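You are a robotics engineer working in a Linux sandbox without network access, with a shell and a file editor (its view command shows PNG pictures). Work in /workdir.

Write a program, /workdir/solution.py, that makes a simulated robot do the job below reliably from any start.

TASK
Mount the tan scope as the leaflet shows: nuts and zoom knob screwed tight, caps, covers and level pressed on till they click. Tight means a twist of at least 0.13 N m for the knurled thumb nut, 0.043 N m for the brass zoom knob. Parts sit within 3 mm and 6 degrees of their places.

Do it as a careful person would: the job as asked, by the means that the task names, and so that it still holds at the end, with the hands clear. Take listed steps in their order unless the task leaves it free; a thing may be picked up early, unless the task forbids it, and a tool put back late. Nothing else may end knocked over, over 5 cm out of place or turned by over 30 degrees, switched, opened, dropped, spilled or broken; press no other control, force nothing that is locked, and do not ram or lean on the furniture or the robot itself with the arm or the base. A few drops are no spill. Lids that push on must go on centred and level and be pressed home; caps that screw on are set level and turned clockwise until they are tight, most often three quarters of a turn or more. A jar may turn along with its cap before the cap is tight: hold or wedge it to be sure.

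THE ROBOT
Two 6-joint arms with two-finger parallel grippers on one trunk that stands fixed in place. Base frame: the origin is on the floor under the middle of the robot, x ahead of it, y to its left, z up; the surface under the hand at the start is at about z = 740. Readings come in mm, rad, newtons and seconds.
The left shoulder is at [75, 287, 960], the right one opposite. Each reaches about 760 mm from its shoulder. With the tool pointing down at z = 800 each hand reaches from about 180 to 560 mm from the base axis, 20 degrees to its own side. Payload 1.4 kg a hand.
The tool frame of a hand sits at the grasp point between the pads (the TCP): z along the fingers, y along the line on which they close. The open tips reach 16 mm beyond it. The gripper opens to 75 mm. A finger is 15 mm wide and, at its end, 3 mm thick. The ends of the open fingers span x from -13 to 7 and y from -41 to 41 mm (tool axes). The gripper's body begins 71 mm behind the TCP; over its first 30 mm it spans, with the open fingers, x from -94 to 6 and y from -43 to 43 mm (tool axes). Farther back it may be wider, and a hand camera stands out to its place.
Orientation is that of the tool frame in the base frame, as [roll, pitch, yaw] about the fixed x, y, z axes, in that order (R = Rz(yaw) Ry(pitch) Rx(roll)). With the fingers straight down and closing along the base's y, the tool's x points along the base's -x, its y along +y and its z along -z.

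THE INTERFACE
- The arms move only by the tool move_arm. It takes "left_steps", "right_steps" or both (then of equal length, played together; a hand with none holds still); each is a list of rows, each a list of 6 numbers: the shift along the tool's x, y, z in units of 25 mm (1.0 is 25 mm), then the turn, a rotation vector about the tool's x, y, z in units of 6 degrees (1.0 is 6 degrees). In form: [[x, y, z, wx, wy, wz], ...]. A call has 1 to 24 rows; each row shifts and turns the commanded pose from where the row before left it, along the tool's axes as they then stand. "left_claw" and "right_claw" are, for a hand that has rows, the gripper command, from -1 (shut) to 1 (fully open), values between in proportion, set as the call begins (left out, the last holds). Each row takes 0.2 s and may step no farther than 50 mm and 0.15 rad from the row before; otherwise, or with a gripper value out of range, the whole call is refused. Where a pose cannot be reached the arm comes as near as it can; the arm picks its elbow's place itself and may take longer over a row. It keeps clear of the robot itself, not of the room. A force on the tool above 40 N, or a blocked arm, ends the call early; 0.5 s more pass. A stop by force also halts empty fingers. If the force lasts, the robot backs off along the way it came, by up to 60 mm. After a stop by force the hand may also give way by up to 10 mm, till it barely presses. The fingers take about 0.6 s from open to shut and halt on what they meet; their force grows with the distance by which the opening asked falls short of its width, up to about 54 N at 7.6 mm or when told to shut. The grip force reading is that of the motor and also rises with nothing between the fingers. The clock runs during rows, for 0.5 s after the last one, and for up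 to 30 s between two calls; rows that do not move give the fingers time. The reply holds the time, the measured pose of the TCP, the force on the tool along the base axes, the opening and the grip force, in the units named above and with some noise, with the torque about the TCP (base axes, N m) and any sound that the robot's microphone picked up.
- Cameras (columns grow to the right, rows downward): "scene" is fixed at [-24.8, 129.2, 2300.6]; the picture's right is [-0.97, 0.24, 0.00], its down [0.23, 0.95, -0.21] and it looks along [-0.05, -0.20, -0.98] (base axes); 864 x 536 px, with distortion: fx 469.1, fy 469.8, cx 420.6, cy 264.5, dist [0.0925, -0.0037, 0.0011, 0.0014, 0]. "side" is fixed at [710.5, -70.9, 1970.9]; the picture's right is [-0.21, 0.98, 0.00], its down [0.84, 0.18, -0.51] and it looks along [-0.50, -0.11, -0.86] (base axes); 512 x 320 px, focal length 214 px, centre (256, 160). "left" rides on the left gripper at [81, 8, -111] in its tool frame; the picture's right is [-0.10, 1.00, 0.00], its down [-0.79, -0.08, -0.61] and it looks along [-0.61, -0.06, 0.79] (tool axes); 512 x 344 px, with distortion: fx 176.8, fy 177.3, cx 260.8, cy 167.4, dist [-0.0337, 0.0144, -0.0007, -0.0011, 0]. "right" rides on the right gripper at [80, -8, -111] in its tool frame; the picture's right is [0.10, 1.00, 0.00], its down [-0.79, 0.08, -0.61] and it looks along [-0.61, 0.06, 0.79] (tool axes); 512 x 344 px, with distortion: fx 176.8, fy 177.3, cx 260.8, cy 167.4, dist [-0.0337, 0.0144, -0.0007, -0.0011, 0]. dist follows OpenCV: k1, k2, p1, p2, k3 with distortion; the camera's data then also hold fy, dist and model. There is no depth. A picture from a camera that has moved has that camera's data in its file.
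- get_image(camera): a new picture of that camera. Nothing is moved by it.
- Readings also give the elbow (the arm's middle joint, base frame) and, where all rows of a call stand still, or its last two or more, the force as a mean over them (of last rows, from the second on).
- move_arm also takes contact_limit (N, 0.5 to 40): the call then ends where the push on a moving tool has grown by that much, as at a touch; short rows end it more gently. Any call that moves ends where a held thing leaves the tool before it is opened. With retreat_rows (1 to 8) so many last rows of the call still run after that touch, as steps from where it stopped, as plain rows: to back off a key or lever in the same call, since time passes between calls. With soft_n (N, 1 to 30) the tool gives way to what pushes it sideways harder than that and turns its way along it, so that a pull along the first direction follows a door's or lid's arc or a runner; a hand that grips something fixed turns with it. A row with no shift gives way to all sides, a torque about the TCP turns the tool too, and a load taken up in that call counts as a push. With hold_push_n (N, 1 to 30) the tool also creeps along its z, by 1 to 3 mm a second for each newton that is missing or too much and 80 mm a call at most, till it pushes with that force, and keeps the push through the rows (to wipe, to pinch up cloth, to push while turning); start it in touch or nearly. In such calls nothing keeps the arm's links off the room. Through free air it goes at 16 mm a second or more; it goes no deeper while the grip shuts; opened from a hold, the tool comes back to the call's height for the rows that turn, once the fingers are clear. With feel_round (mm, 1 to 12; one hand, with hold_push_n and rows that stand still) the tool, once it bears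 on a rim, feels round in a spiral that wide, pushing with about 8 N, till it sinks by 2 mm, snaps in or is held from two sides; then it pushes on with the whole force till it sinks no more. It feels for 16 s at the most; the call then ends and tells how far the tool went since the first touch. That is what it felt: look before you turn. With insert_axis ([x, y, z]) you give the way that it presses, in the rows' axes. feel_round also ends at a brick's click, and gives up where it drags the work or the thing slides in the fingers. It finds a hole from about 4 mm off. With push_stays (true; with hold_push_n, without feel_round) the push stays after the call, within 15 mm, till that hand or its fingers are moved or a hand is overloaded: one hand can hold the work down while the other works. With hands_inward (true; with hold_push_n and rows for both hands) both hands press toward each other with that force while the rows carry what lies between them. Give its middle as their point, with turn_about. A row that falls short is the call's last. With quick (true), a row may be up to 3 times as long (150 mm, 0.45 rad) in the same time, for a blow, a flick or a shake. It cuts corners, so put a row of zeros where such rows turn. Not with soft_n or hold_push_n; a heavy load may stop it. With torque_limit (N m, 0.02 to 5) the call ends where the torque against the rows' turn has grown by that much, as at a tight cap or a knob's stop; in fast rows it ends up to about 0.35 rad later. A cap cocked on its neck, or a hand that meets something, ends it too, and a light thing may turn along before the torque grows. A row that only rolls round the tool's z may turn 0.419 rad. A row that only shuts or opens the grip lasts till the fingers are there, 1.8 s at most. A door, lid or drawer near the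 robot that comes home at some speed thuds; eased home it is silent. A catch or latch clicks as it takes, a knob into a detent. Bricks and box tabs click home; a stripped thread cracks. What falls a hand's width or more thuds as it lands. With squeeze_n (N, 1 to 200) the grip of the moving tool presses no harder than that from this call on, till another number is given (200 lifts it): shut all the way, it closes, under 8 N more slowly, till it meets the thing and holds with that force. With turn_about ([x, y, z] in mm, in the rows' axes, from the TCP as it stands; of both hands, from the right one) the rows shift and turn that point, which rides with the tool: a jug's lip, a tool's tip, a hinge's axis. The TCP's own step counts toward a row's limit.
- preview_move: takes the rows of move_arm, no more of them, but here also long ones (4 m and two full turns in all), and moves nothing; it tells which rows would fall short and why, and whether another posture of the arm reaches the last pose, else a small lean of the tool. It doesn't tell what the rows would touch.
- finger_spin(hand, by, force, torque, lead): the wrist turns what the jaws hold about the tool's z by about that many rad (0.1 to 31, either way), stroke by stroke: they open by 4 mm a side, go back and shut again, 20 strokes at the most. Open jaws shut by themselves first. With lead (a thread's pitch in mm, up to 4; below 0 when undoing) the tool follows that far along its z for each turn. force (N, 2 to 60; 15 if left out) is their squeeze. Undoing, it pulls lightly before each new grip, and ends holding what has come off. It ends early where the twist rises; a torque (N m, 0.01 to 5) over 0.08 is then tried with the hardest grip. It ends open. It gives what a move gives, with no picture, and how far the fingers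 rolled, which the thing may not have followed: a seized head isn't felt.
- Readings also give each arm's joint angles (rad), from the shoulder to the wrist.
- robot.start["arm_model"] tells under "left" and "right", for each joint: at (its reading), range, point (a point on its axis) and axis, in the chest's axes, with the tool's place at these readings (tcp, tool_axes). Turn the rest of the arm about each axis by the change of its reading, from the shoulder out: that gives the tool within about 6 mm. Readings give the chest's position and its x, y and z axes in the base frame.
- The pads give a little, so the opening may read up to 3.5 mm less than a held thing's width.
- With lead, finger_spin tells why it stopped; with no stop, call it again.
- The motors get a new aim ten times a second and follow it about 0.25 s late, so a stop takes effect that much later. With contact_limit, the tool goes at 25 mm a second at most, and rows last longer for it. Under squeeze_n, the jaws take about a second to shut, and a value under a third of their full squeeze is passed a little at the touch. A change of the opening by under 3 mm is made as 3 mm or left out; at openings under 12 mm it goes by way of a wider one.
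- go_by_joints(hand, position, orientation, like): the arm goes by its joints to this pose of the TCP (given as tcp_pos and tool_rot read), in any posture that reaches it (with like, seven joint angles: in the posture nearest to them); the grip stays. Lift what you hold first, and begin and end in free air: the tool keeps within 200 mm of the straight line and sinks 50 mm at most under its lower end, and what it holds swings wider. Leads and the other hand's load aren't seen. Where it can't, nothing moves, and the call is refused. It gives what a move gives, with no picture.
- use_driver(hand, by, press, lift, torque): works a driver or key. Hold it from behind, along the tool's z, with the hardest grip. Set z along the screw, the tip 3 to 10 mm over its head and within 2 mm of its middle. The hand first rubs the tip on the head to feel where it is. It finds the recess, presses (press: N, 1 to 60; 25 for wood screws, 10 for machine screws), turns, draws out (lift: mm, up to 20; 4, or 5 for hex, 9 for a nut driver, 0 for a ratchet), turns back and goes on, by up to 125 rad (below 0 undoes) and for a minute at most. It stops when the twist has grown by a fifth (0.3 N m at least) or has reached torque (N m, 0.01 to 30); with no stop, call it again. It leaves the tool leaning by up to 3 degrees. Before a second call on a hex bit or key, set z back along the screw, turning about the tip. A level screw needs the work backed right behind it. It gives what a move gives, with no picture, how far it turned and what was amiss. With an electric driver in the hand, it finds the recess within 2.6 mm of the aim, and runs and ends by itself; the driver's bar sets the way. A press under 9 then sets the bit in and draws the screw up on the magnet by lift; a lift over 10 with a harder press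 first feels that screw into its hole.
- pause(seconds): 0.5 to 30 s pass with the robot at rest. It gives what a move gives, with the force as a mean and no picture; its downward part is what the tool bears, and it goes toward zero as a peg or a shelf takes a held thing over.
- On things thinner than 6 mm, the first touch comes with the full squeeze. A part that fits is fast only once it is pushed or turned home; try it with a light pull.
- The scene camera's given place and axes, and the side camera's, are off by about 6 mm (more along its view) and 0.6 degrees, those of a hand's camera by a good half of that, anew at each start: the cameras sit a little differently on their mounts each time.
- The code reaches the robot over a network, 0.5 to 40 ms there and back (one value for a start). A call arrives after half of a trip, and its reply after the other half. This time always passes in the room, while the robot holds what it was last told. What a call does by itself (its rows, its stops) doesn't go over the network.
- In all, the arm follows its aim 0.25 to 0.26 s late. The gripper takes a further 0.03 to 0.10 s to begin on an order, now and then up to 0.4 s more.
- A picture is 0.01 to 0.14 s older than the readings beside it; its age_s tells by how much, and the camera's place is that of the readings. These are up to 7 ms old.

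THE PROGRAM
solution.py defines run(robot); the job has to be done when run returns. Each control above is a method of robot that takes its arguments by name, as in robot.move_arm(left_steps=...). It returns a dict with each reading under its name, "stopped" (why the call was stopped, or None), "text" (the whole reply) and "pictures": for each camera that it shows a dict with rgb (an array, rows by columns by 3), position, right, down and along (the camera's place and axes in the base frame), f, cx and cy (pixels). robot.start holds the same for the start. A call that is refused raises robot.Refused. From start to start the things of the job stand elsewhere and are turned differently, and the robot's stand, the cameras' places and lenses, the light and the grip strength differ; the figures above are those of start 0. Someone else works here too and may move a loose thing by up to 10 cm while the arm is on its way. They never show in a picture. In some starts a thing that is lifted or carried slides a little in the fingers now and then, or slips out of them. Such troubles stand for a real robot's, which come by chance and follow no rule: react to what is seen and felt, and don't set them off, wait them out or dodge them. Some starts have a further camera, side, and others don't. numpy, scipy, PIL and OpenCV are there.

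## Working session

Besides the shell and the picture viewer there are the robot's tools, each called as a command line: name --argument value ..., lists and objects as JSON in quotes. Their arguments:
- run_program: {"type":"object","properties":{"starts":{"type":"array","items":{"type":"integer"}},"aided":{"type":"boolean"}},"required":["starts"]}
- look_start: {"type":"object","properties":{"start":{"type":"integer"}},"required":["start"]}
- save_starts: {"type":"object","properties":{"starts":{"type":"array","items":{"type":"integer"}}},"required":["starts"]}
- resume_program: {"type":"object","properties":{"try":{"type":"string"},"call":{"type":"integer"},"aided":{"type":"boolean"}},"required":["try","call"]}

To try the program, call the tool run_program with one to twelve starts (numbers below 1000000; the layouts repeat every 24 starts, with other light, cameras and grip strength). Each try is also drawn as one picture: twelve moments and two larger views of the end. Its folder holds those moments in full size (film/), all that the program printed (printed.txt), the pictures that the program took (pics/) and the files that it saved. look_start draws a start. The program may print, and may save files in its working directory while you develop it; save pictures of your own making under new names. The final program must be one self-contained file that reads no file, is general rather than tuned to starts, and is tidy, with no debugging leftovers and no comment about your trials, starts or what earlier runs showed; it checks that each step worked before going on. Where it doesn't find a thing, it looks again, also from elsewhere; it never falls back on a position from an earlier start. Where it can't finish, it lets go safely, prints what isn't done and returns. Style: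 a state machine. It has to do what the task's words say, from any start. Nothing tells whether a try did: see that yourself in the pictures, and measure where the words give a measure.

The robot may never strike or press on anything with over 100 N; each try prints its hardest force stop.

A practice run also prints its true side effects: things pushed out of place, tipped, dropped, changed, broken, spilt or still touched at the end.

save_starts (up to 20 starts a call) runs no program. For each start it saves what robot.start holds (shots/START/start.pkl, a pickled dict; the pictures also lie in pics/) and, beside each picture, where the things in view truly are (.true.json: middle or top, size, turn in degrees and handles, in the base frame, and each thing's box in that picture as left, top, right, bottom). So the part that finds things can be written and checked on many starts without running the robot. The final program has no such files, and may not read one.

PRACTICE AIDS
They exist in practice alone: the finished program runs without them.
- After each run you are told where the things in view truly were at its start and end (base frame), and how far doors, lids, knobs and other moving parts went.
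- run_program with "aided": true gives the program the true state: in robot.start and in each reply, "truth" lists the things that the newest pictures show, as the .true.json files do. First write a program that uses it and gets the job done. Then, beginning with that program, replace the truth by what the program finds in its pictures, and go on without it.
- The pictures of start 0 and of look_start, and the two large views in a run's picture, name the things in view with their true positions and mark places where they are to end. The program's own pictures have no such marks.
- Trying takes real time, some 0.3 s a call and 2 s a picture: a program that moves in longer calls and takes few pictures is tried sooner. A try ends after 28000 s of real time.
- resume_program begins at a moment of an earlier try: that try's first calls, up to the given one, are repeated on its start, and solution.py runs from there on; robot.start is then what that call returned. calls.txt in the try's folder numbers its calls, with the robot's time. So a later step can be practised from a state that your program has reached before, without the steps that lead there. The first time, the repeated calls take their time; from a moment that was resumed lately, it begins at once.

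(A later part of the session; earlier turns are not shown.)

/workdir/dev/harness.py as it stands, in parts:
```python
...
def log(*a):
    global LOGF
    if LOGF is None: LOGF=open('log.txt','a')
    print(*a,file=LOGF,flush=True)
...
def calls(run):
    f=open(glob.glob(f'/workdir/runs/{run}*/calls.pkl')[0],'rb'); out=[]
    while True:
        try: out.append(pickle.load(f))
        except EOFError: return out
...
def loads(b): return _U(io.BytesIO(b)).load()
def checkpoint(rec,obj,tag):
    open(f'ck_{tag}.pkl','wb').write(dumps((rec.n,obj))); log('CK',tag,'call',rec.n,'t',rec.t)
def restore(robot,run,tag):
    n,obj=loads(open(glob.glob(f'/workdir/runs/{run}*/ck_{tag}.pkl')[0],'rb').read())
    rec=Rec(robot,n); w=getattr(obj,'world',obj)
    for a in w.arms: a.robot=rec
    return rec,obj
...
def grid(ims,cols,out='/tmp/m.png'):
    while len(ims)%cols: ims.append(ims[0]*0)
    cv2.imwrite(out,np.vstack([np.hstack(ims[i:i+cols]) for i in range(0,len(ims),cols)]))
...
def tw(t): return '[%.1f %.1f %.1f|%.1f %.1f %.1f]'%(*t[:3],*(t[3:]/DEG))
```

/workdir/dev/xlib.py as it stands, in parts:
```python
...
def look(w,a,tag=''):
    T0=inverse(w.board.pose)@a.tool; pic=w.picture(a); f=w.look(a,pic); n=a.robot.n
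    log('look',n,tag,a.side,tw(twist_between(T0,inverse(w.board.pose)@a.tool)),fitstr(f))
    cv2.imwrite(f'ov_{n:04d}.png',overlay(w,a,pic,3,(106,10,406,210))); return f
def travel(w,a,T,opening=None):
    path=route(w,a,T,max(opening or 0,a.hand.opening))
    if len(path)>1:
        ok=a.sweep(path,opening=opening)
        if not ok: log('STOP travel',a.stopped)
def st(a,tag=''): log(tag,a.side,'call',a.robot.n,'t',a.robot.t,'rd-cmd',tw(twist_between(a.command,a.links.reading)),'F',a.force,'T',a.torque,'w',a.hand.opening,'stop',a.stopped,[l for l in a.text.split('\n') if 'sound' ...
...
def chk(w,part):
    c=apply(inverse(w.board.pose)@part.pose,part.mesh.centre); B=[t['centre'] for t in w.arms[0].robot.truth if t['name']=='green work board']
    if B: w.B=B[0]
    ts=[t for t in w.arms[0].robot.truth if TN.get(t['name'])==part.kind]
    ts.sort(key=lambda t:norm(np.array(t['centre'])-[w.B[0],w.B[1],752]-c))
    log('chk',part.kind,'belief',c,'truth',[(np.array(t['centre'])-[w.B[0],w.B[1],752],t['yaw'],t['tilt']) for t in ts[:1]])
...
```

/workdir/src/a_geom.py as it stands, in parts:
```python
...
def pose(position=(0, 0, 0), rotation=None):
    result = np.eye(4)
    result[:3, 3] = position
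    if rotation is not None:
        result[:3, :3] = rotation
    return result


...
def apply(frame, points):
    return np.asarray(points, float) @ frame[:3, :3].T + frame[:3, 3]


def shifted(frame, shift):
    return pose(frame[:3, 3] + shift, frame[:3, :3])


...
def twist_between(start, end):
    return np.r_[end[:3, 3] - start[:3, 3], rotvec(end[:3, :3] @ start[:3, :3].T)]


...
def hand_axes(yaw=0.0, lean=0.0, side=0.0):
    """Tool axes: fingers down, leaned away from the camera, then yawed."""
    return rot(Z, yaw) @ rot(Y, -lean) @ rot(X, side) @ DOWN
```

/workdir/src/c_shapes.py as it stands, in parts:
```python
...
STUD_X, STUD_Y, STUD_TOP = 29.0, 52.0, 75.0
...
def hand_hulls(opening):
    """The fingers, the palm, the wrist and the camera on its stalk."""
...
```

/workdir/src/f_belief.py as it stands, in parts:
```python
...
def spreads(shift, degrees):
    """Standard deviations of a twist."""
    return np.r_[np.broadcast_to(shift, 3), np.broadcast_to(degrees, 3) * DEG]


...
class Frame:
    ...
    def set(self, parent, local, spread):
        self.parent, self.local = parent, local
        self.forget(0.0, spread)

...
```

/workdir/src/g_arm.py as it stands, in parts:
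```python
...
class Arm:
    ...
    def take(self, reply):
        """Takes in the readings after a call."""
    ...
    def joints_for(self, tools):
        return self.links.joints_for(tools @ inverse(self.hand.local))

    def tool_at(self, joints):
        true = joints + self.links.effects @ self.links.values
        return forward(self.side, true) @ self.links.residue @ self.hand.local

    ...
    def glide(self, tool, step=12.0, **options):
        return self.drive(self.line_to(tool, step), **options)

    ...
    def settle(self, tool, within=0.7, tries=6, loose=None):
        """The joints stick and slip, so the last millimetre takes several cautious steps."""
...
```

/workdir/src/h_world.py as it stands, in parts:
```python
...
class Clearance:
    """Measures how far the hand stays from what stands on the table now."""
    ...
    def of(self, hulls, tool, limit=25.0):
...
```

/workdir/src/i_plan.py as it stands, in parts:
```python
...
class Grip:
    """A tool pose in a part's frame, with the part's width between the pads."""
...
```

```bash
cd /workdir && cat dev/harness.py dev/xlib.py dev/x4.py dev/mk.sh dev/ov.py dev/all.py dev/t6.py
```

```text
# development harness: logging, checkpoints, truth helpers
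import pickle, sys, time, os, json, glob, traceback
np.set_printoptions(precision=2, suppress=True, linewidth=200)
LOGF=None
def log(*a):
    global LOGF
    if LOGF is None: LOGF=open('log.txt','a')
    print(*a,file=LOGF,flush=True)
class Rec:
    "wraps the robot: counts and stores calls"
    def __init__(s,robot,n=0): s.r=robot; s.start=robot.start; s.Refused=robot.Refused; s.n=n; s.truth=robot.start.get('truth'); s.f=open('calls.pkl','ab'); s.t=robot.start.get('time_s',0); s.put('start',{},robot.start)
    def put(s,name,kw,d):
        d=dict(d)
        if name=='start' and 'pictures' in d: d['pictures']={k:v for k,v in d['pictures'].items() if k in('left','right')}
        pickle.dump((s.n,name,kw,d),s.f); s.f.flush()
    def __getattr__(s,name):
        if name.startswith('__'): raise AttributeError(name)
        def call(**kw):
            s.n+=1; d=getattr(s.r,name)(**kw); s.put(name,kw,d); s.t=d.get('time_s',s.t)
            if d.get('truth'): s.truth=d['truth']
            s.last=d
            return d
        return call
    def __reduce__(s): return (int,(s.n,))
def calls(run):
    f=open(glob.glob(f'/workdir/runs/{run}*/calls.pkl')[0],'rb'); out=[]
    while True:
        try: out.append(pickle.load(f))
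        except EOFError: return out
import io
class _P(pickle.Pickler):
    def persistent_id(s,o):
        if isinstance(o,type) and o.__name__ in globals() and globals()[o.__name__] is o and o.__module__==__name__: return o.__name__
class _U(pickle.Unpickler):
    def persistent_load(s,p): return globals()[p]
def dumps(o): b=io.BytesIO(); _P(b).dump(o); return b.getvalue()
def loads(b): return _U(io.BytesIO(b)).load()
def checkpoint(rec,obj,tag):
    open(f'ck_{tag}.pkl','wb').write(dumps((rec.n,obj))); log('CK',tag,'call',rec.n,'t',rec.t)
def restore(robot,run,tag):
    n,obj=loads(open(glob.glob(f'/workdir/runs/{run}*/ck_{tag}.pkl')[0],'rb').read())
    rec=Rec(robot,n); w=getattr(obj,'world',obj)
    for a in w.arms: a.robot=rec
    return rec,obj
TN={'tan scope':'scope','plain ring strap':'plain strap','ring strap with red seat':'red strap','knurled thumb nut':'nut','red spirit level':'level','brass zoom knob':'knob','large turret cap':'large cap','small turret cap':'small cap','big lens cover':'big cover','small lens cover':'small cover'}
def alltruth(start):
    seen={}
    for f in glob.glob(f'/workdir/shots/{start%24}/pics/*.true.json'):
        for t in json.load(open(f))['things']: seen[(t['name'],tuple(t['centre']))]=t
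    return [seen[k] for k in sorted(seen)]
def truth_pose(t):
    n,c,yaw=TN.get(t['name']),np.array(t['centre']),t['yaw']
    if n=='scope': return pose([c[0]+.3,c[1]+.3,786.4])
    if n=='plain strap': return pose(c-[0,0,10],rot(Z,yaw+90))
    if n=='red strap': return pose(c-[0,0,13.3],rot(Z,yaw+90))
    if n=='level': return pose(c-[0,0,9.3],rot(Z,yaw+90))
    if n in('knob','large cap'): return pose(c)
    if n=='small cap': return pose(c,rot(Y,-90))
    if n=='big cover': return pose(c,rot(X,90))
    if n=='small cover': return pose(c,rot(X,-90))
    if n=='nut': return pose(c+[0,0,.3],rot(Z,yaw+90)@rot(Y,90))
def seed(w,things):
    B=[t for t in things if t['name']=='green work board'][0]['centre']
    w.board.set(None,pose([B[0],B[1],752]),spreads((3,3,.5),.05))
    for t in things:
        k=TN.get(t['name'])
        if k:
            p=next(p for p in w.parts if p.kind==k and not p.found); p.found=True
            p.set(w.board,inverse(w.board.pose)@truth_pose(t),spreads((1,1,.3),(.5,.5,2)))
def overlay(w,arm,pic,sc=2,crop=(0,0,512,250),g=.7):
    sn=w.scene(arm); E=Edges(pic,sn,[i for i,b in enumerate(w.bodies()) if b.kind!='table'],3,1.5 if sc>2 else 2.5)
    im=(255*(pic.rgb[crop[1]:crop[3],crop[0]:crop[2],::-1]/255)**g).astype(np.uint8); im=cv2.resize(im,None,fx=sc,fy=sc,interpolation=cv2.INTER_CUBIC)
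    if len(E.flat):
        m,c=E.match(np.zeros(len(E.flat)),1.5)
        for p,cc,mm in zip((pic.pixels(E.flat)-crop[:2]+.5)*sc-.5,c,m): cv2.circle(im,(int(round(p[0])),int(round(p[1]))),0 if sc<4 else 1,(0,255,0) if cc>.3 and abs(mm)<.7 else (0,0,255),-1)
    return im[::-1,::-1].copy()
def grid(ims,cols,out='/tmp/m.png'):
    while len(ims)%cols: ims.append(ims[0]*0)
    cv2.imwrite(out,np.vstack([np.hstack(ims[i:i+cols]) for i in range(0,len(ims),cols)]))
def fitstr(fits): return ' '.join(f'{b.kind}:{f.share:.2f}/{f.amount:.0f}' for b,f in fits.items() if f.amount>0)
def tw(t): return '[%.1f %.1f %.1f|%.1f %.1f %.1f]'%(*t[:3],*(t[3:]/DEG))
# experiment helpers
def fingers_way(frames,tools): return 30*tools[...,:3,2]
def seat_way(d): return lambda frames,tools: -d*frames[...,:3,2]
def level_cost(frames,tools): return 8*np.abs(tools[:,2,1])
GRIPS={
 'scope':leaned_grips((-6,0,0),X,-Z,48.4,range(-40,41,10)),
 'plain strap':leaned_grips((0,0,17.5),Y,-Z,19.6,range(-40,41,10),depth=8),
 'red strap':leaned_grips((0,0,22),Y,-Z,19.6,range(-40,41,10)),
 'nut':leaned_grips((0,0,8.7),Y,-Z,20.4,range(40,91,5),lean_cost=0),
 'knob':leaned_grips((0,0,9),Y,-Z,14,range(0,41,10)),
 'large cap':leaned_grips((0,0,2),Y,-Z,33.8,range(0,41,10)),
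 'small cap':leaned_grips((0,0,3),Y,-Z,28,range(30,91,5),lean_cost=0),
 'big cover':leaned_grips((0,0,0),Y,-Z,58,range(40,131,10),lean_cost=0),
 'small cover':leaned_grips((0,0,0),Y,-Z,47.2,range(40,131,10),lean_cost=0),
 'level':leaned_grips((0,0,15),Y,-Z,15.2,range(-40,41,10),depth=10.5),
}
NSPIN={'scope':1,'plain strap':2,'red strap':2,'level':2}
def SP(k): return spins(NSPIN.get(k,36))
def levelled(T):
    z=T[:3,2]
    if abs(z[2])>.9: return T
    y=unit(np.cross(Z,z)); return pose(T[:3,3],np.array([np.cross(y,z),y,z]).T)
def look(w,a,tag=''):
    T0=inverse(w.board.pose)@a.tool; pic=w.picture(a); f=w.look(a,pic); n=a.robot.n
    log('look',n,tag,a.side,tw(twist_between(T0,inverse(w.board.pose)@a.tool)),fitstr(f))
    cv2.imwrite(f'ov_{n:04d}.png',overlay(w,a,pic,3,(106,10,406,210))); return f
def travel(w,a,T,opening=None):
    path=route(w,a,T,max(opening or 0,a.hand.opening))
    if len(path)>1:
        ok=a.sweep(path,opening=opening)
        if not ok: log('STOP travel',a.stopped)
def st(a,tag=''): log(tag,a.side,'call',a.robot.n,'t',a.robot.t,'rd-cmd',tw(twist_between(a.command,a.links.reading)),'F',a.force,'T',a.torque,'w',a.hand.opening,'stop',a.stopped,[l for l in a.text.split('\n') if 'sound' in l or 'click' in l or 'note' in l])
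def park(w,a):
    s=1 if a.side=='left' else -1
    travel(w,a,pose((270,s*400,1010),hand_axes(s*20,10)))
def servo(w,a,goal,tag='',n=3,tol=1.2):
    for i in range(n):
        n0=a.robot.n; m=a.settle(goal(),.9,4); tag+=str(a.robot.n-n0); f=look(w,a,tag); log('  servo miss %.2f -> %.2f'%(m,a.miss(goal())))
        if a.miss(goal())<tol: break
    n0=a.robot.n; log('  settle %.2f'%a.settle(goal(),.7,6),a.robot.n-n0); return f
def respin(part,frame):
    part.local=part.local@pose(rotation=rot(Z,rotvec(inverse(part.pose)@frame)[2]/DEG))
def pick(w,part,plan,squeeze=200):
    a,g=plan.arm,plan.grip; TW=inverse(part.pose)@plan.stances[0].frame
    back=lambda d:part.pose@TW@g.local@pose((0,0,-d))
    travel(w,a,back(30),opening_for(g.width+4)); st(a,'pre')
    look(w,a,'pre')
    a.glide(back(12),8); look(w,a,'mid'); a.glide(back(0),6); a.settle(back(0),1.0,4); st(a,'down')
    a.fingers(0,**({'squeeze_n':squeeze} if squeeze else {})); a.send([STILL]); st(a,'shut')
    part.hand_to(a.hand); a.held=part; conform(part,TW,g)
    a.glide(shifted(a.tool,Z*35),8); st(a,'lift')
    L0=part.local.copy(); look(w,a,'held'); log('inhand',tw(twist_between(L0,part.local)),'vs plan',tw(twist_between(inverse(g.local),part.local)))
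def chk(w,part):
    c=apply(inverse(w.board.pose)@part.pose,part.mesh.centre); B=[t['centre'] for t in w.arms[0].robot.truth if t['name']=='green work board']
    if B: w.B=B[0]
    ts=[t for t in w.arms[0].robot.truth if TN.get(t['name'])==part.kind]
    ts.sort(key=lambda t:norm(np.array(t['centre'])-[w.B[0],w.B[1],752]-c))
    log('chk',part.kind,'belief',c,'truth',[(np.array(t['centre'])-[w.B[0],w.B[1],752],t['yaw'],t['tilt']) for t in ts[:1]])
def mkplan(w,part,seat,d=20,arms=None,grips=None,cost=None):
    k=part.kind; part.local=levelled(part.local); t=time.time()
    sites=[Site(w,part.pose@PICKS(k),fingers_way,[part],level_cost),Site(w,seat@SP(k),seat_way(d),[part],cost)]
    p=choose(arms or w.arms,grips or GRIPS[k],sites)
    if p: log('plan',k,p.arm.side,'cost %.1f'%p.cost,[round(s.cost,1) for s in p.stances],'%.1fs'%(time.time()-t),*[(s.frame@p.grip.local)[:3,[0,2]].T.ravel() for s in p.stances])
    else: log('no plan',k)
    return p
def release(w,part,a,parent,opening):
    a.fingers(opening); st(a,'open'); part.hand_to(parent); a.held=None; a.links.load=0
def begin(robot):
    rec=Rec(robot); w=World(rec); st0=int(os.getcwd().split('start')[-1]); seed(w,alltruth(st0)); w.B=w.board.pose[:3,3].copy()
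    for a in w.arms:
        s=1 if a.side=='left' else -1
        travel(w,a,w.board.pose@pose((-70,s*170,200),hand_axes(0,-5))); 
        if s<0 or 1: flipnuts(w,a)
        look(w,a,'over'); park(w,a)
    return rec,w
def flipnuts(w,a):
    pic=w.picture(a); w.look(a,pic)
    for p in w.parts:
        if p.kind=='nut':
            f0=w.fit(a,pic,[p],spreads(1,3)); p.local=p.local@pose(rotation=rot(X,180)); f1=w.fit(a,pic,[p],spreads(1,3))
            if f0.share>=f1.share or f0.amount<15: p.local=p.local@pose(rotation=rot(X,180))
            log('nut',p.local[:3,3],f0.share,f1.share,f0.amount)

def offs(part,seat):
    L=inverse(seat)@part.pose; return 'off %s tilt %.1f'%(L[:3,3],angle_between(L[:3,2],Z))
def nearest(part,seat):
    if part.kind in NSPIN:
        return min((seat@s for s in SP(part.kind)),key=lambda T:norm(rotvec(inverse(T)@part.pose)))
    return pose(seat[:3,3],align(part.pose[:3,2],seat[:3,2])@part.pose[:3,:3])
def carry(w,p,plan,seat,d):
    a=plan.arm; S=inverse(seat())@plan.stances[1].frame
    goal=lambda d:seat()@pose((0,0,d))@S@inverse(p.local)
    travel(w,a,goal(d+10)); st(a,'hover'); look(w,a,'hover')
    servo(w,a,lambda:goal(d),'near',2); chk(w,p); log('  ',offs(p,seat())); return goal

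def PICKS(k):
    if k in('red strap','plain strap','level'):
        c=pose((0,0,14)); return np.array([s@c@pose(rotation=rot(X,r))@inverse(c) for s in SP(k) for r in (0,7,-7,14,-14,21,-21)])
    return SP(k)
def conform(part,TW,g):
    ideal=inverse(g.local); L=part.local@TW; d=twist_between(ideal,L)
    d[[1,3,5]]=0; part.local=nudged(ideal,d); part.forget(np.array([1,0,1,0,1,0]),spreads((.6,.2,.6),(.4,2,.4)))
def seatof(w,k,i=0):
    sc=w.part('scope')
    if k=='scope': return lambda:w.jig.pose@pose((0,0,AXIS_HEIGHT))
    if 'strap' in k: return lambda:w.jig.pose@pose((0,STUD_Y*(1 if k[0]=='p' else -1),SADDLE_TOP))
    if k=='knob': return lambda:sc.pose@pose((0,BOSS_Y,BOSS_TOP+8))
    if k=='large cap': return lambda:sc.pose@pose((0,0,28.2))
    if k=='small cap': return lambda:sc.pose@pose((-28.2,0,0),rot(Y,-90))
    if k=='big cover': return lambda:sc.pose@pose((0,-159.7,0),rot(X,90))
    if k=='small cover': return lambda:sc.pose@pose((0,160,0),rot(X,-90))
    if k=='level': return lambda:w.part('red strap').pose@pose((0,0,SEAT_TOP-8))
    if k=='nut': return lambda:w.jig.pose@pose((STUD_X*(-1,1,-1,1)[i],STUD_Y*(-1,-1,1,1)[i],SADDLE_TOP+EAR+14.5))
def run(robot):
    rec,w=restore(robot,'011','red')
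    for k,y in (('plain strap',STUD_Y),):
        p=w.part(k); seat=lambda:w.jig.pose@pose((0,y,SADDLE_TOP))
        plan=mkplan(w,p,seat()@pose((0,0,8)),20); a=plan.arm; park(w,w.other(a))
        pick(w,p,plan); chk(w,p)
        goal=carry(w,p,plan,seat,18)
        for i in range(4):
            a.drive([shifted(a.command,-Z*2.5)],rest=0); log('  ',offs(p,seat()),a.force)
        release(w,p,a,w.jig,34); p.local[2,3]=SADDLE_TOP; a.glide(a.tool@pose((0,0,-30))); p.loosen(spreads(1,2)); look(w,a,'after'); chk(w,p); log('  ',offs(p,seat()))
    checkpoint(rec,w,'straps')
    p=[p for p in w.parts if p.kind=="nut"][0]; seat=seatof(w,'nut',0)
    plan=mkplan(w,p,seat()@pose((0,0,6)),14); a=plan.arm; park(w,w.other(a))
    pick(w,p,plan); chk(w,p)
    goal=carry(w,p,plan,seat,12); checkpoint(rec,w,'nut')
    for i in range(7):
        a.drive([shifted(a.command,-Z*1.5)],rest=0); log('  ',offs(p,seat()),a.force,a.text.count('sound'))
    look(w,a,'down'); chk(w,p); checkpoint(rec,w,'nutdown')
    release(w,p,a,w.jig,34); a.glide(a.tool@pose((0,0,-30))); p.loosen(spreads(2,3)); look(w,a,'after'); chk(w,p); log('  ',offs(p,seat()))
    checkpoint(rec,w,'nutfree')
#!/bin/bash
# mk.sh experiment.py : build solution.py from src + harness + experiment
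cd /workdir; cat src/?_*.py dev/harness.py "$@" > solution.py; python3 -c "import ast;ast.parse(open('/workdir/solution.py').read())"
import sys,glob,cv2,numpy as np
run=glob.glob('/workdir/runs/'+sys.argv[1]+'*')[0]; cols=int(sys.argv[2]); sc=float(sys.argv[3])
ims=[]
for i in sys.argv[4:]:
    im=cv2.imread(f'{run}/ov_{int(i):04d}.png'); im=cv2.resize(im,None,fx=sc,fy=sc,interpolation=cv2.INTER_AREA); cv2.putText(im,i,(3,16),0,.6,(0,255,255),1); ims.append(im)
while len(ims)%cols: ims.append(ims[0]*0)
cv2.imwrite('/tmp/m.png',np.vstack([np.hstack(ims[i:i+cols]) for i in range(0,len(ims),cols)]))
import glob
for _f in sorted(glob.glob('/workdir/src/?_*.py'))+['/workdir/dev/harness.py']: exec(compile(open(_f).read(),_f,'exec'))
exec(open('/workdir/dev/all.py').read()); exec(open('/workdir/dev/xlib.py').read())
log=lambda *a:None
class Fake:
    def __init__(s,start): s.start=pickle.load(open(f'/workdir/shots/{start}/start.pkl','rb'))
for st in map(int,sys.argv[1:]):
    w=World(Fake(st)); seed(w,alltruth(st)); out=[]; ni=0; t=time.time()
    for p in w.parts:
        k=p.kind; seat=seatof(w,k,ni%4); ni+=k=='nut'
        up=8 if 'strap' in k else 6 if k in('nut','knob') else 0
        r=''
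        for f in range(2 if k=='nut' else 1):
            plan=mkplan(w,p,seat()@pose((0,0,up)),20)
            if plan:
                T=plan.stances[1].frame@plan.grip.local; r+='%s%.0f/%d'%(plan.arm.side[0].upper(),plan.cost,angle_between(T[:3,2],-Z))
            else: r+='--'
            p.local=p.local@pose(rotation=rot(X,180))
        out.append(k[:2]+':'+r); p.local=inverse(w.board.pose)@seat()
    print(st,' '.join(out),'%.0fs'%(time.time()-t),flush=True)
```

View /workdir/start0/pics/000_scene.png

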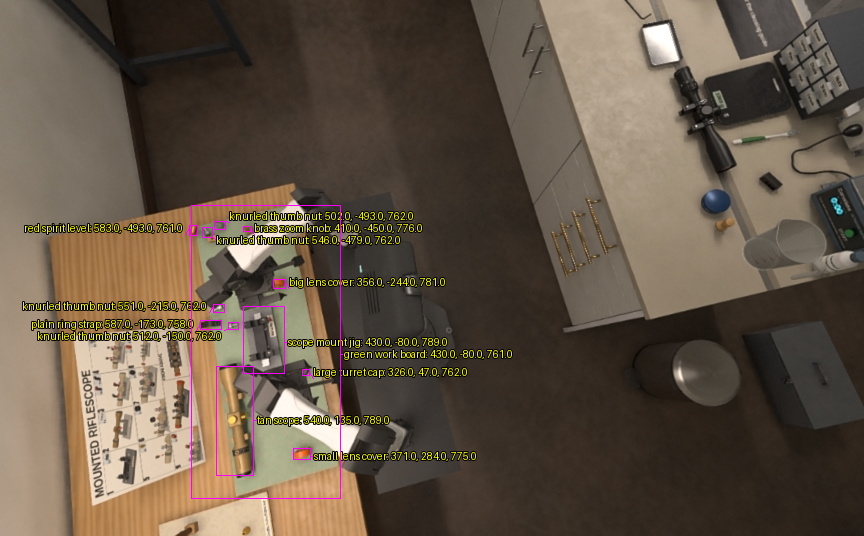

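```bash
cd /workdir && ls runs/013_start1 runs/013_start1/film | head -80; cat runs/013_start1/log.txt | tail -50; cat tab.py; cat shots/1/pics/000_scene.true.json | head -c 3500
```

```text
runs/013_start1:
calls.pkl
calls.txt
ck_nut.pkl
ck_nutdown.pkl
ck_nutfree.pkl
ck_straps.pkl
film
film.png
log.txt
ov_0101.png
ov_0103.png
ov_0109.png
ov_0111.png
ov_0115.png
ov_0123.png
ov_0126.png
ov_0128.png
ov_0133.png
ov_0135.png
ov_0139.png
ov_0148.png
ov_0151.png
pics
printed.txt
solution.py

runs/013_start1/film:
00_103s.png
01_109s.png
02_109s.png
03_116s.png
04_123s.png
05_129s.png
06_129s.png
07_138s.png
08_146s.png
09_154s.png
10_154s.png
11_158s.png
chk plain strap belief [123.37  -4.13  42.4 ] truth [(array([122.,  -4.,  41.]), -178.0, 0)]
hover right call 110 t 120.6 rd-cmd [0.0 -1.7 -0.4|0.0 -0.0 -0.1] F [-2.6 -1.5 -1.4] T [-0.01 -0.02  0.04] w 19.4 stop None []
look 111 hover right [0.0 -1.8 -1.1|-0.6 0.1 -0.0] jig:0.66/275 board:0.89/81 scope:0.76/375 red strap:0.67/127 plain strap:0.69/68 nut:0.57/56 nut:0.69/28 large cap:0.75/12 small cap:0.71/67 big cover:0.70/69
look 115 near3 right [-0.2 -0.6 -0.0|-0.1 -0.1 0.0] jig:0.66/281 board:0.90/82 scope:0.75/364 red strap:0.67/135 plain strap:0.69/81 nut:0.51/61 nut:0.67/30 large cap:0.73/7 small cap:0.72/57 big cover:0.67/58
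  servo miss 0.76 -> 0.75
  settle 0.65 1
chk plain strap belief [ 0.67 54.23 95.83] truth [(array([ 1., 54., 95.]), -91.0, 7)]
   off [ 0.67  1.47 26.47] tilt 0.1
   off [-0.18  0.84 24.2 ] tilt 0.3 [1.5 1.  0.6]
   off [-0.66  0.87 20.81] tilt 0.3 [ 2.   2.3 -0.2]
   off [-0.21  1.18 20.1 ] tilt 0.3 [-1.3 -1.2 -1. ]
   off [-0.3   1.04 17.4 ] tilt 0.2 [ 0.6 -0.2  0.1]
open right call 121 t 128.1 rd-cmd [-0.5 -1.6 0.7|-0.0 0.2 0.2] F [ 0.1 -0.4  0.2] T [ 0.06  0.02 -0.01] w 34.2 stop None []
look 123 after right [0.5 0.4 0.3|-0.2 0.0 -0.0] jig:0.67/280 board:0.88/85 scope:0.78/365 red strap:0.70/117 plain strap:0.75/67 nut:0.54/57 nut:0.69/28 large cap:0.80/29 small cap:0.73/69 big cover:0.71/66 small cover:0.70/23 hand:0.96/79
chk plain strap belief [ 0.09 52.89 69.62] truth [(array([ 0., 52., 69.]), -90.0, 0)]
   off [-0.1   0.23  0.26] tilt 0.6
CK straps call 123 t 129.5
plan nut right cost 1.8 [np.float64(1.2), np.float64(0.6)] 0.3s [-0.51 -0.84  0.17 -0.09 -0.14 -0.99] [-0.17  0.03 -0.98  0.97 -0.17 -0.17]
pre right call 125 t 134.7 rd-cmd [-0.7 -1.2 -0.2|-0.1 0.0 -0.1] F [-0.2 -0.7  1. ] T [ 0.   -0.01 -0.03] w 37.4 stop None []
look 126 pre right [-3.1 -4.9 -0.4|0.0 0.1 0.0] board:0.85/47 stands:0.81/36 scope:0.75/104 nut:0.21/53 nut:0.22/20 big cover:0.65/89 level:0.72/76 hand:0.85/80
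look 128 mid right [0.0 -0.9 0.4|0.0 0.0 -0.1] board:0.84/34 stands:0.84/22 scope:0.68/130 nut:0.15/62 big cover:0.65/107 level:0.71/89 hand:0.74/80
down right call 129 t 137.7 rd-cmd [-0.9 -1.0 -0.4|0.0 0.2 -0.1] F [-1.5 -1.   1.1] T [0.05 0.   0.04] w 37.4 stop None []
shut right call 131 t 139.3 rd-cmd [-0.5 -1.4 -0.3|0.1 0.0 -0.1] F [-0.8 -0.5 -0.9] T [-0.01  0.05 -0.01] w 19.1 stop None []
lift right call 132 t 141.1 rd-cmd [0.7 -0.8 -2.0|0.1 0.1 0.0] F [ 0.1  0.4 -1.4] T [0.01 0.   0.01] w 19.1 stop None []
look 133 held right [0.1 -0.9 -0.3|-0.1 0.1 -0.3] jig:0.06/7 board:0.86/58 stands:0.85/32 scope:0.77/108 nut:0.47/47 nut:0.36/25 big cover:0.65/86 level:0.73/74
inhand [-0.2 0.1 0.4|-0.0 -0.7 0.0] vs plan [0.5 0.1 0.2|-0.0 -0.8 0.0]
chk nut belief [-142.97 -144.34   42.93] truth [(array([-142., -144.,   43.]), -32.0, 90)]
hover right call 134 t 146.3 rd-cmd [0.1 -1.1 -0.7|-0.5 0.4 0.4] F [ 0.  -0.4  1.2] T [-0.03  0.01  0.02] w 19.1 stop None []
look 135 hover right [0.6 -1.7 -1.4|-0.9 -0.0 0.4] jig:0.20/145 board:0.60/33 scope:0.40/283 red strap:0.68/45 plain strap:0.57/52 nut:0.46/25 nut:0.10/31 big cover:0.59/44 level:0.41/11
look 139 near3 right [-0.4 -0.1 -0.1|-0.0 -0.0 0.2] jig:0.39/197 board:0.56/31 scope:0.42/268 red strap:0.64/40 plain strap:0.69/40 nut:0.38/28 nut:0.11/31 big cover:0.55/65 level:0.56/58
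  servo miss 0.65 -> 1.13
  settle 0.69 1
chk nut belief [-26.52 -52.73  99.64] truth [(array([-28., -52.,  99.]), -175.0, 1)]
   off [ 2.55 -1.52 18.68] tilt 0.3
CK nut call 140 t 150.1
   off [ 2.19 -1.5  16.57] tilt 0.2 [-0.5 -0.7 -0.4] 0
   off [ 2.08 -1.35 15.48] tilt 0.2 [ 1.2 -0.1  0.5] 0
   off [ 2.04 -1.03 13.49] tilt 0.2 [-1.7 -0.2  1.5] 0
   off [ 2.   -1.76 12.71] tilt 0.3 [-0.4  1.3  0.8] 0
   off [ 2.23 -1.74 10.61] tilt 0.2 [-1.7 -0.5  2.3] 0
   off [ 1.54 -1.73  9.52] tilt 0.2 [0.6 0.2 0.9] 0
   off [ 2.5  -1.69  8.93] tilt 0.3 [-1.2 -0.6  2.3] 0
look 148 down right [-0.3 0.1 -0.2|-0.0 0.0 0.1] jig:0.50/311 board:0.49/19 scope:0.47/227 red strap:0.66/31 plain strap:0.69/37 nut:0.33/26 nut:0.34/31 nut:0.12/26 big cover:0.53/74 level:0.59/79
chk nut belief [-26.77 -52.83  89.69] truth [(array([-28., -53.,  89.]), -175.0, 1)]
CK nutdown call 148 t 155.1
open right call 149 t 156.4 rd-cmd [-0.8 -0.8 -0.0|0.0 -0.3 0.2] F [-0.1 -0.3  0.4] T [ 0.    0.   -0.01] w 34.2 stop None []
look 151 after right [0.5 -0.6 -0.3|-0.2 -0.0 0.1] jig:0.49/287 board:0.46/16 scope:0.48/224 red strap:0.56/30 plain strap:0.69/31 nut:0.46/28 nut:0.35/30 nut:0.14/24 big cover:0.68/83 level:0.57/55 hand:0.96/33
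chk nut belief [-25.12 -52.21  87.01] truth [(array([-29., -52.,  85.]), -175.0, 0)]
   off [ 3.92 -0.99  5.99] tilt 2.8
CK nutfree call 151 t 157.7
import json,glob,pickle,collections
T=collections.defaultdict(list)
for s in range(28):
    seen={}
    for f in glob.glob(f'shots/{s}/pics/*.true.json'):
        for t in json.load(open(f))['things']:
            seen[(t['name'],tuple(t['centre']))]=t
    d=pickle.load(open(f'shots/{s}/start.pkl','rb'))
    print(s,list(d['pictures']),d['pictures']['scene']['position'],d['pictures']['scene']['f'],d['pictures']['scene']['rgb'].shape,d['pictures']['left']['f'],d['pictures']['left']['rgb'].shape,d['left_tcp_pos'],d['right_tcp_pos'],d['chest position'])
    for k,t in sorted(seen.items()):
        T[t['name']].append((s,t['centre'],t['yaw'],t['tilt'],t['size'],{a:b for a,b in t.items() if a not in('name','centre','yaw','tilt','size','box','foot_top_z')}))
for n in T:
    print(n)
    for r in T[n]: print('  ',r[0],[int(x) for x in r[1]],int(r[2]),r[3],r[5] or '')
{"time_s": 0.0, "things": [{"name": "tan scope", "centre": [540.0, 135.0, 789.0], "size": [302.0, 52.0, 59.0], "yaw": -90.0, "tilt": 0, "foot_top_z": [760.0, 819.0], "box": [649, 271, 709, 348]}, {"name": "plain ring strap", "centre": [553.0, -84.0, 762.0], "size": [20.0, 72.0, 20.0], "yaw": -178.0, "tilt": 0, "foot_top_z": [752.0, 771.0], "box": [639, 355, 658, 378]}, {"name": "ring strap with red seat", "centre": [491.0, -254.0, 765.0], "size": [20.0, 72.0, 27.0], "yaw": 4.0, "tilt": 0, "foot_top_z": [752.0, 779.0], "box": [588, 384, 607, 409]}, {"name": "knurled thumb nut", "centre": [357.0, -60.0, 762.0], "size": [21.0, 21.0, 29.0], "yaw": 103.0, "tilt": 90, "foot_top_z": [749.0, 775.0], "box": [581, 320, 593, 329]}, {"name": "knurled thumb nut", "centre": [287.0,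 -225.0, 762.0], "size": [21.0, 21.0, 29.0], "yaw": -31.0, "tilt": 90, "foot_top_z": [749.0, 775.0], "box": [530, 343, 542, 352]}, {"name": "knurled thumb nut", "centre": [335.0, -427.0, 762.0], "size": [21.0, 21.0, 29.0], "yaw": 100.0, "tilt": 90, "foot_top_z": [749.0, 775.0], "box": [504, 404, 517, 414]}, {"name": "knurled thumb nut", "centre": [574.0, -206.0, 762.0], "size": [21.0, 21.0, 29.0], "yaw": 53.0, "tilt": 90, "foot_top_z": [749.0, 775.0], "box": [632, 394, 642, 406]}, {"name": "red spirit level", "centre": [443.0, -267.0, 761.0], "size": [16.0, 30.0, 19.0], "yaw": -73.0, "tilt": 0, "foot_top_z": [752.0, 771.0], "box": [572, 383, 586, 393]}, {"name": "brass zoom knob", "centre": [410.0, -450.0, 776.0], "size": [15.0, 15.0, 34.0], "yaw": -90.0, "tilt": 0, "foot_top_z": [759.0, 793.0], "box": [529, 421, 536, 431]}, {"name": "large turret cap", "centre": [317.0, 219.0, 762.0], "size": [34.0, 34.0, 21.0], "yaw": 180.0, "tilt": 0, "foot_top_z": [752.0, 773.0], "box": [613, 256, 626, 268]}, {"name": "small turret cap", "centre": [360.0, 201.0, 766.0], "size": [28.0, 28.0, 20.0], "yaw": -90.0, "tilt": 90, "foot_top_z": [751.0, 781.0], "box": [625, 265, 635, 276]}, {"name": "big lens cover", "centre": [356.0, -244.0, 781.0], "size": [58.0, 58.0, 18.0], "yaw": 0.0, "tilt": 90, "foot_top_z": [751.0, 811.0], "box": [544, 351, 567, 372]}, {"name": "small lens cover", "centre": [371.0, 284.0, 775.0], "size": [47.0, 47.0, 18.0], "yaw": 0.0, "tilt": 90, "foot_top_z": [751.0, 800.0], "box": [637, 247, 655, 262]}, {"name": "scope mount jig", "centre": [430.0, -80.0, 789.0], "size": [200.0, 90.0, 75.0], "yaw": -90.0, "tilt": 0, "foot_top_z": [752.0, 827.0], "box": [575, 309, 639, 374]}, {"name": "green work board", "centre": [430.0, -80.0, 761.0], "size": [860.0, 310.0, 42.0],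 "yaw": -90.0, "tilt": 0, "foot_top_z": [740.0, 782.0], "box": [473, 235, 724, 496]}]}
```

```bash
cd /workdir && python3 dev/ov.py 013 2 0.9 123 128 139 151
```

```text
(no output)
```

View /tmp/m.png

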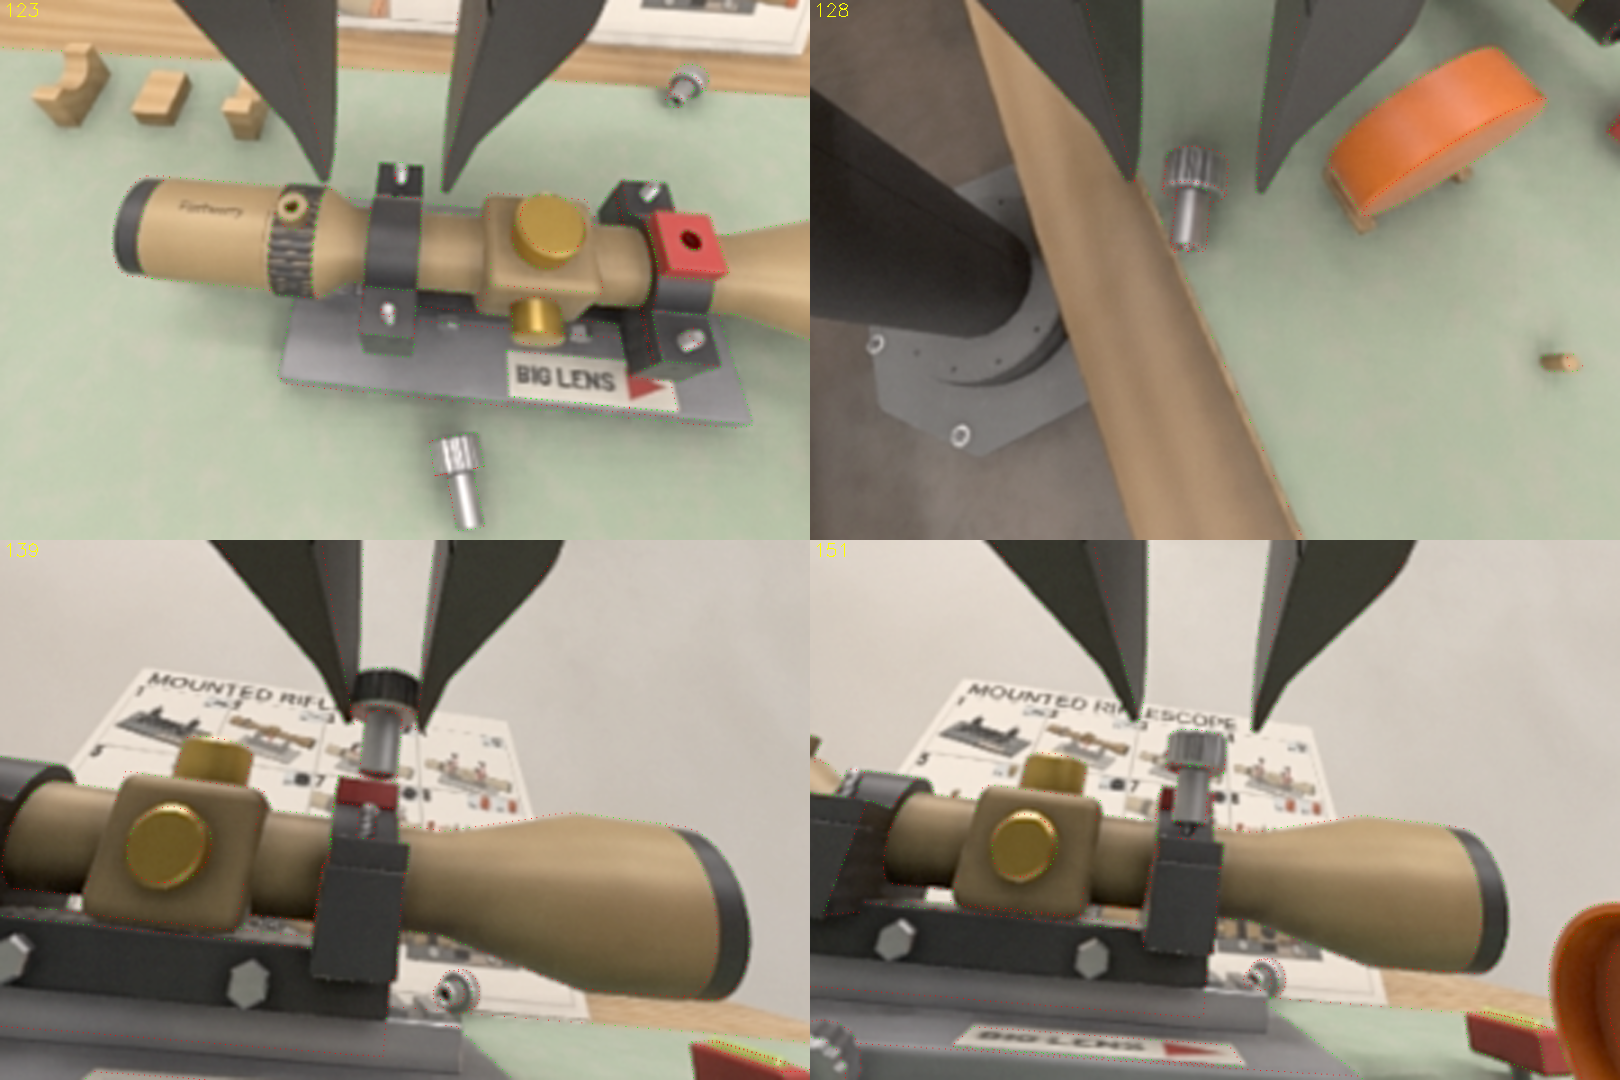

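```bash
cd /workdir && cat > dev/zoom.py <<'E'
# zoom.py RUN scale cols call:x0,y0,x1,y1 (coords in the overlay's 3x rotated crop) 
exec(open('/workdir/dev/all.py').read())
C={n:d for n,nm,kw,d in calls(sys.argv[1]) if nm=='get_image'}
sc=float(sys.argv[2]); cols=int(sys.argv[3]); ims=[]
for a in sys.argv[4:]:
    n,b=a.split(':'); x0,y0,w,h=map(int,b.split(','))
    p=list(C[int(n)]['pictures'].values())[0]; im=np.asarray(p['rgb'])[10:210,106:406][::-1,::-1,::-1]
    im=(255*(im[y0:y0+h,x0:x0+w]/255)**.7).astype(np.uint8)
    ims.append(cv2.resize(im,None,fx=sc,fy=sc,interpolation=cv2.INTER_CUBIC))
grid(ims,cols)
E
python3 dev/zoom.py 013 8 4 128:118,45,50,55 133:118,45,50,55 139:118,40,50,55 151:118,62,50,55 123:145,145,50,55 123:225,10,50,55 126:118,60,50,55 148:118,45,50,55
```

```text
(no output)
```

View /tmp/m.png

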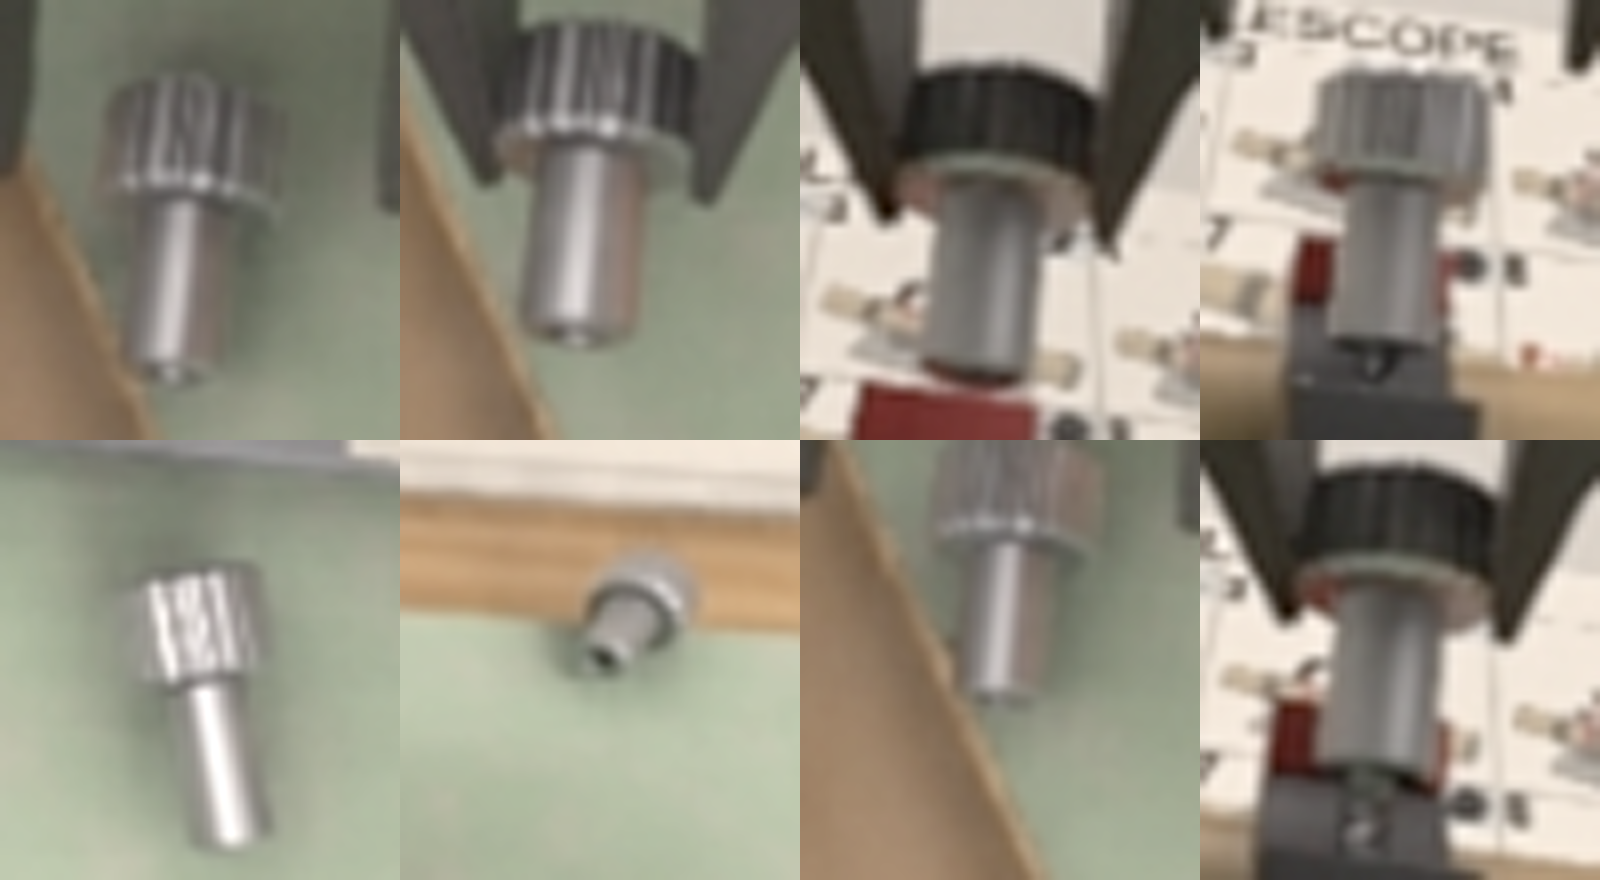

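```bash
cd /workdir && cat > dev/x5.py <<'E'
def run(robot):
    rec,w=restore(robot,'013','nutfree')
    p=[p for p in w.parts if p.kind=="nut"][0]; a=w.arms[1]
    p.set(w.jig,pose((-STUD_X,-STUD_Y,85)),spreads((.3,.3,.5),.3))
    g=Grip((0,0,10),Y,-Z,20.4,depth=11)
    T=lambda d,yaw=55:pose(apply(p.pose,(0,0,10+11+d)),hand_axes(yaw))@pose((1,0,0))
    travel(w,a,T(25),34); look(w,a,'pre'); a.glide(T(8),8); look(w,a,'mid'); chk(w,p); a.glide(T(0),6); a.settle(T(0),.8,5); st(a,'down')
    checkpoint(rec,w,'atnut')
    for i in range(4):
        r=rec.finger_spin(hand='right',by=12,force=15,torque=0.2,lead=0.8); a.take(r); a.command=a.links.reading; log(r['text']); log('tool',tw(twist_between(T(0),a.tool)),a.links.joints)
        look(w,a,'spun'); chk(w,p)
        if 'no stop' not in r['text'] and i>=1: break
    checkpoint(rec,w,'spun')
E
dev/mk.sh dev/xlib.py dev/x5.py
```

```text
(no output)
```

resume_program --try "runs/013_start1" --call 151 --aided true

```text
start 1: the program crashed; ended at 158 s after 0 calls; force stops 0; side effects: none; picture: runs/014_start1/film.png
truly, at the start (base frame, mm): tan scope middle [540.0, 135.0, 789.0], turned -90.0 degrees; plain ring strap middle [553.0, -84.0, 762.0], turned -178.0 degrees; ring strap with red seat middle [491.0, -254.0, 765.0], turned 4.0 degrees; knurled thumb nut middle [357.0, -60.0, 762.0], turned 103.0 degrees; knurled thumb nut middle [287.0, -225.0, 762.0], turned -31.0 degrees; knurled thumb nut middle [335.0, -427.0, 762.0], turned 100.0 degrees; knurled thumb nut middle [574.0, -206.0, 762.0], turned 53.0 degrees; red spirit level middle [443.0, -267.0, 761.0], turned -73.0 degrees; brass zoom knob middle [410.0, -450.0, 776.0], turned -90.0 degrees; large turret cap middle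 [317.0, 219.0, 762.0], turned 180.0 degrees; small turret cap middle [360.0, 201.0, 766.0], turned -90.0 degrees; big lens cover middle [356.0, -244.0, 781.0], turned 0.0 degrees; small lens cover middle [371.0, 284.0, 775.0], turned 0.0 degrees; scope mount jig middle [430.0, -80.0, 789.0], turned -90.0 degrees; green work board middle [430.0, -80.0, 761.0], turned -90.0 degrees
truly, at the end (base frame, mm): tan scope middle [430.0, -82.0, 815.0], turned -90.0 degrees; plain ring strap middle [430.0, -28.0, 821.0], turned -90.0 degrees; ring strap with red seat middle [430.0, -132.0, 825.0], turned 90.0 degrees; knurled thumb nut middle [357.0, -60.0, 762.0], turned 103.0 degrees; knurled thumb nut middle [401.0, -132.0, 837.0], turned -175.0 degrees; knurled thumb nut middle [335.0, -427.0, 762.0], turned 100.0 degrees; knurled thumb nut middle [574.0, -206.0, 762.0], turned 53.0 degrees; red spirit level middle [443.0, -267.0, 761.0], turned -73.0 degrees; brass zoom knob middle [410.0, -450.0, 776.0], turned -90.0 degrees; large turret cap middle [317.0, 219.0, 762.0], turned -180.0 degrees; small turret cap middle [360.0, 201.0, 766.0], turned -90.0 degrees; big lens cover middle [356.0, -244.0, 781.0], turned 0.0 degrees; small lens cover middle [371.0, 284.0, 775.0], turned 0.0 degrees; scope mount jig middle [430.0, -80.0, 789.0], turned -90.0 degrees; green work board middle [430.0, -80.0, 761.0], turned -90.0 degrees; scope leaflet middle [730.0, -107.0, 873.0], turned -90.0 degrees
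Traceback (most recent call last):
  File "solution.py", line 1578, in run
    travel(w,a,T(25),34); look(w,a,'pre'); a.glide(T(8),8); look(w,a,'mid'); chk(w,p); a.glide(T(0),6); a.settle(T(0),.8,5); st(a,'down')
    ~~~~~~^^^^^^^^^^^^^^
  File "solution.py", line 1486, in travel
    path=route(w,a,T,max(opening or 0,a.hand.opening))
  File "solution.py", line 1284, in route
    raise Trouble("no free way for the %s hand" % arm.side)
<run_path>.Trouble: no free way for the right hand
```

```bash
cd /workdir && cat > dev/t7.py <<'E'
exec(open('/workdir/dev/all.py').read()); exec(open('/workdir/dev/xlib.py').read())
n,w=loads(open('/workdir/runs/013_start1/ck_nutfree.pkl','rb').read())
p=[p for p in w.parts if p.kind=="nut"][0]; a=w.arms[1]
p.set(w.jig,pose((-STUD_X,-STUD_Y,85)),spreads((.3,.3,.5),.3))
T=lambda d,yaw=55:pose(apply(p.pose,(0,0,10+11+d)),hand_axes(yaw))@pose((1,0,0))
print(a.links.joints,a.joints_for(T(25)))
cl=Clearance(w); hulls=hand_hulls(34)
print(cl.of(hulls,a.tool),cl.of(hulls,T(25)))
for h in(30,60,100,150):
    j=a.joints_for(shifted(a.tool,Z*h)); print(h,j,cl.of(hulls,a.tool_at(j)))
E
python3 dev/t7.py
```

```text
[ 0.93  0.38  2.73 -1.14 -1.05 -0.38] [0.51 0.61 1.41 1.11 0.01 0.44]
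11.979264397501641 16.787627098654344
30 [ 0.93  0.2   2.71 -0.95 -1.05 -0.38] 22.990458656841838
60 [ 0.93  0.05  2.68 -0.76 -1.05 -0.38] 25.0
100 [ 0.93 -0.11  2.61 -0.52 -1.05 -0.38] 25.0
150 [ 0.93 -0.24  2.48 -0.26 -1.05 -0.38] 25.0
```

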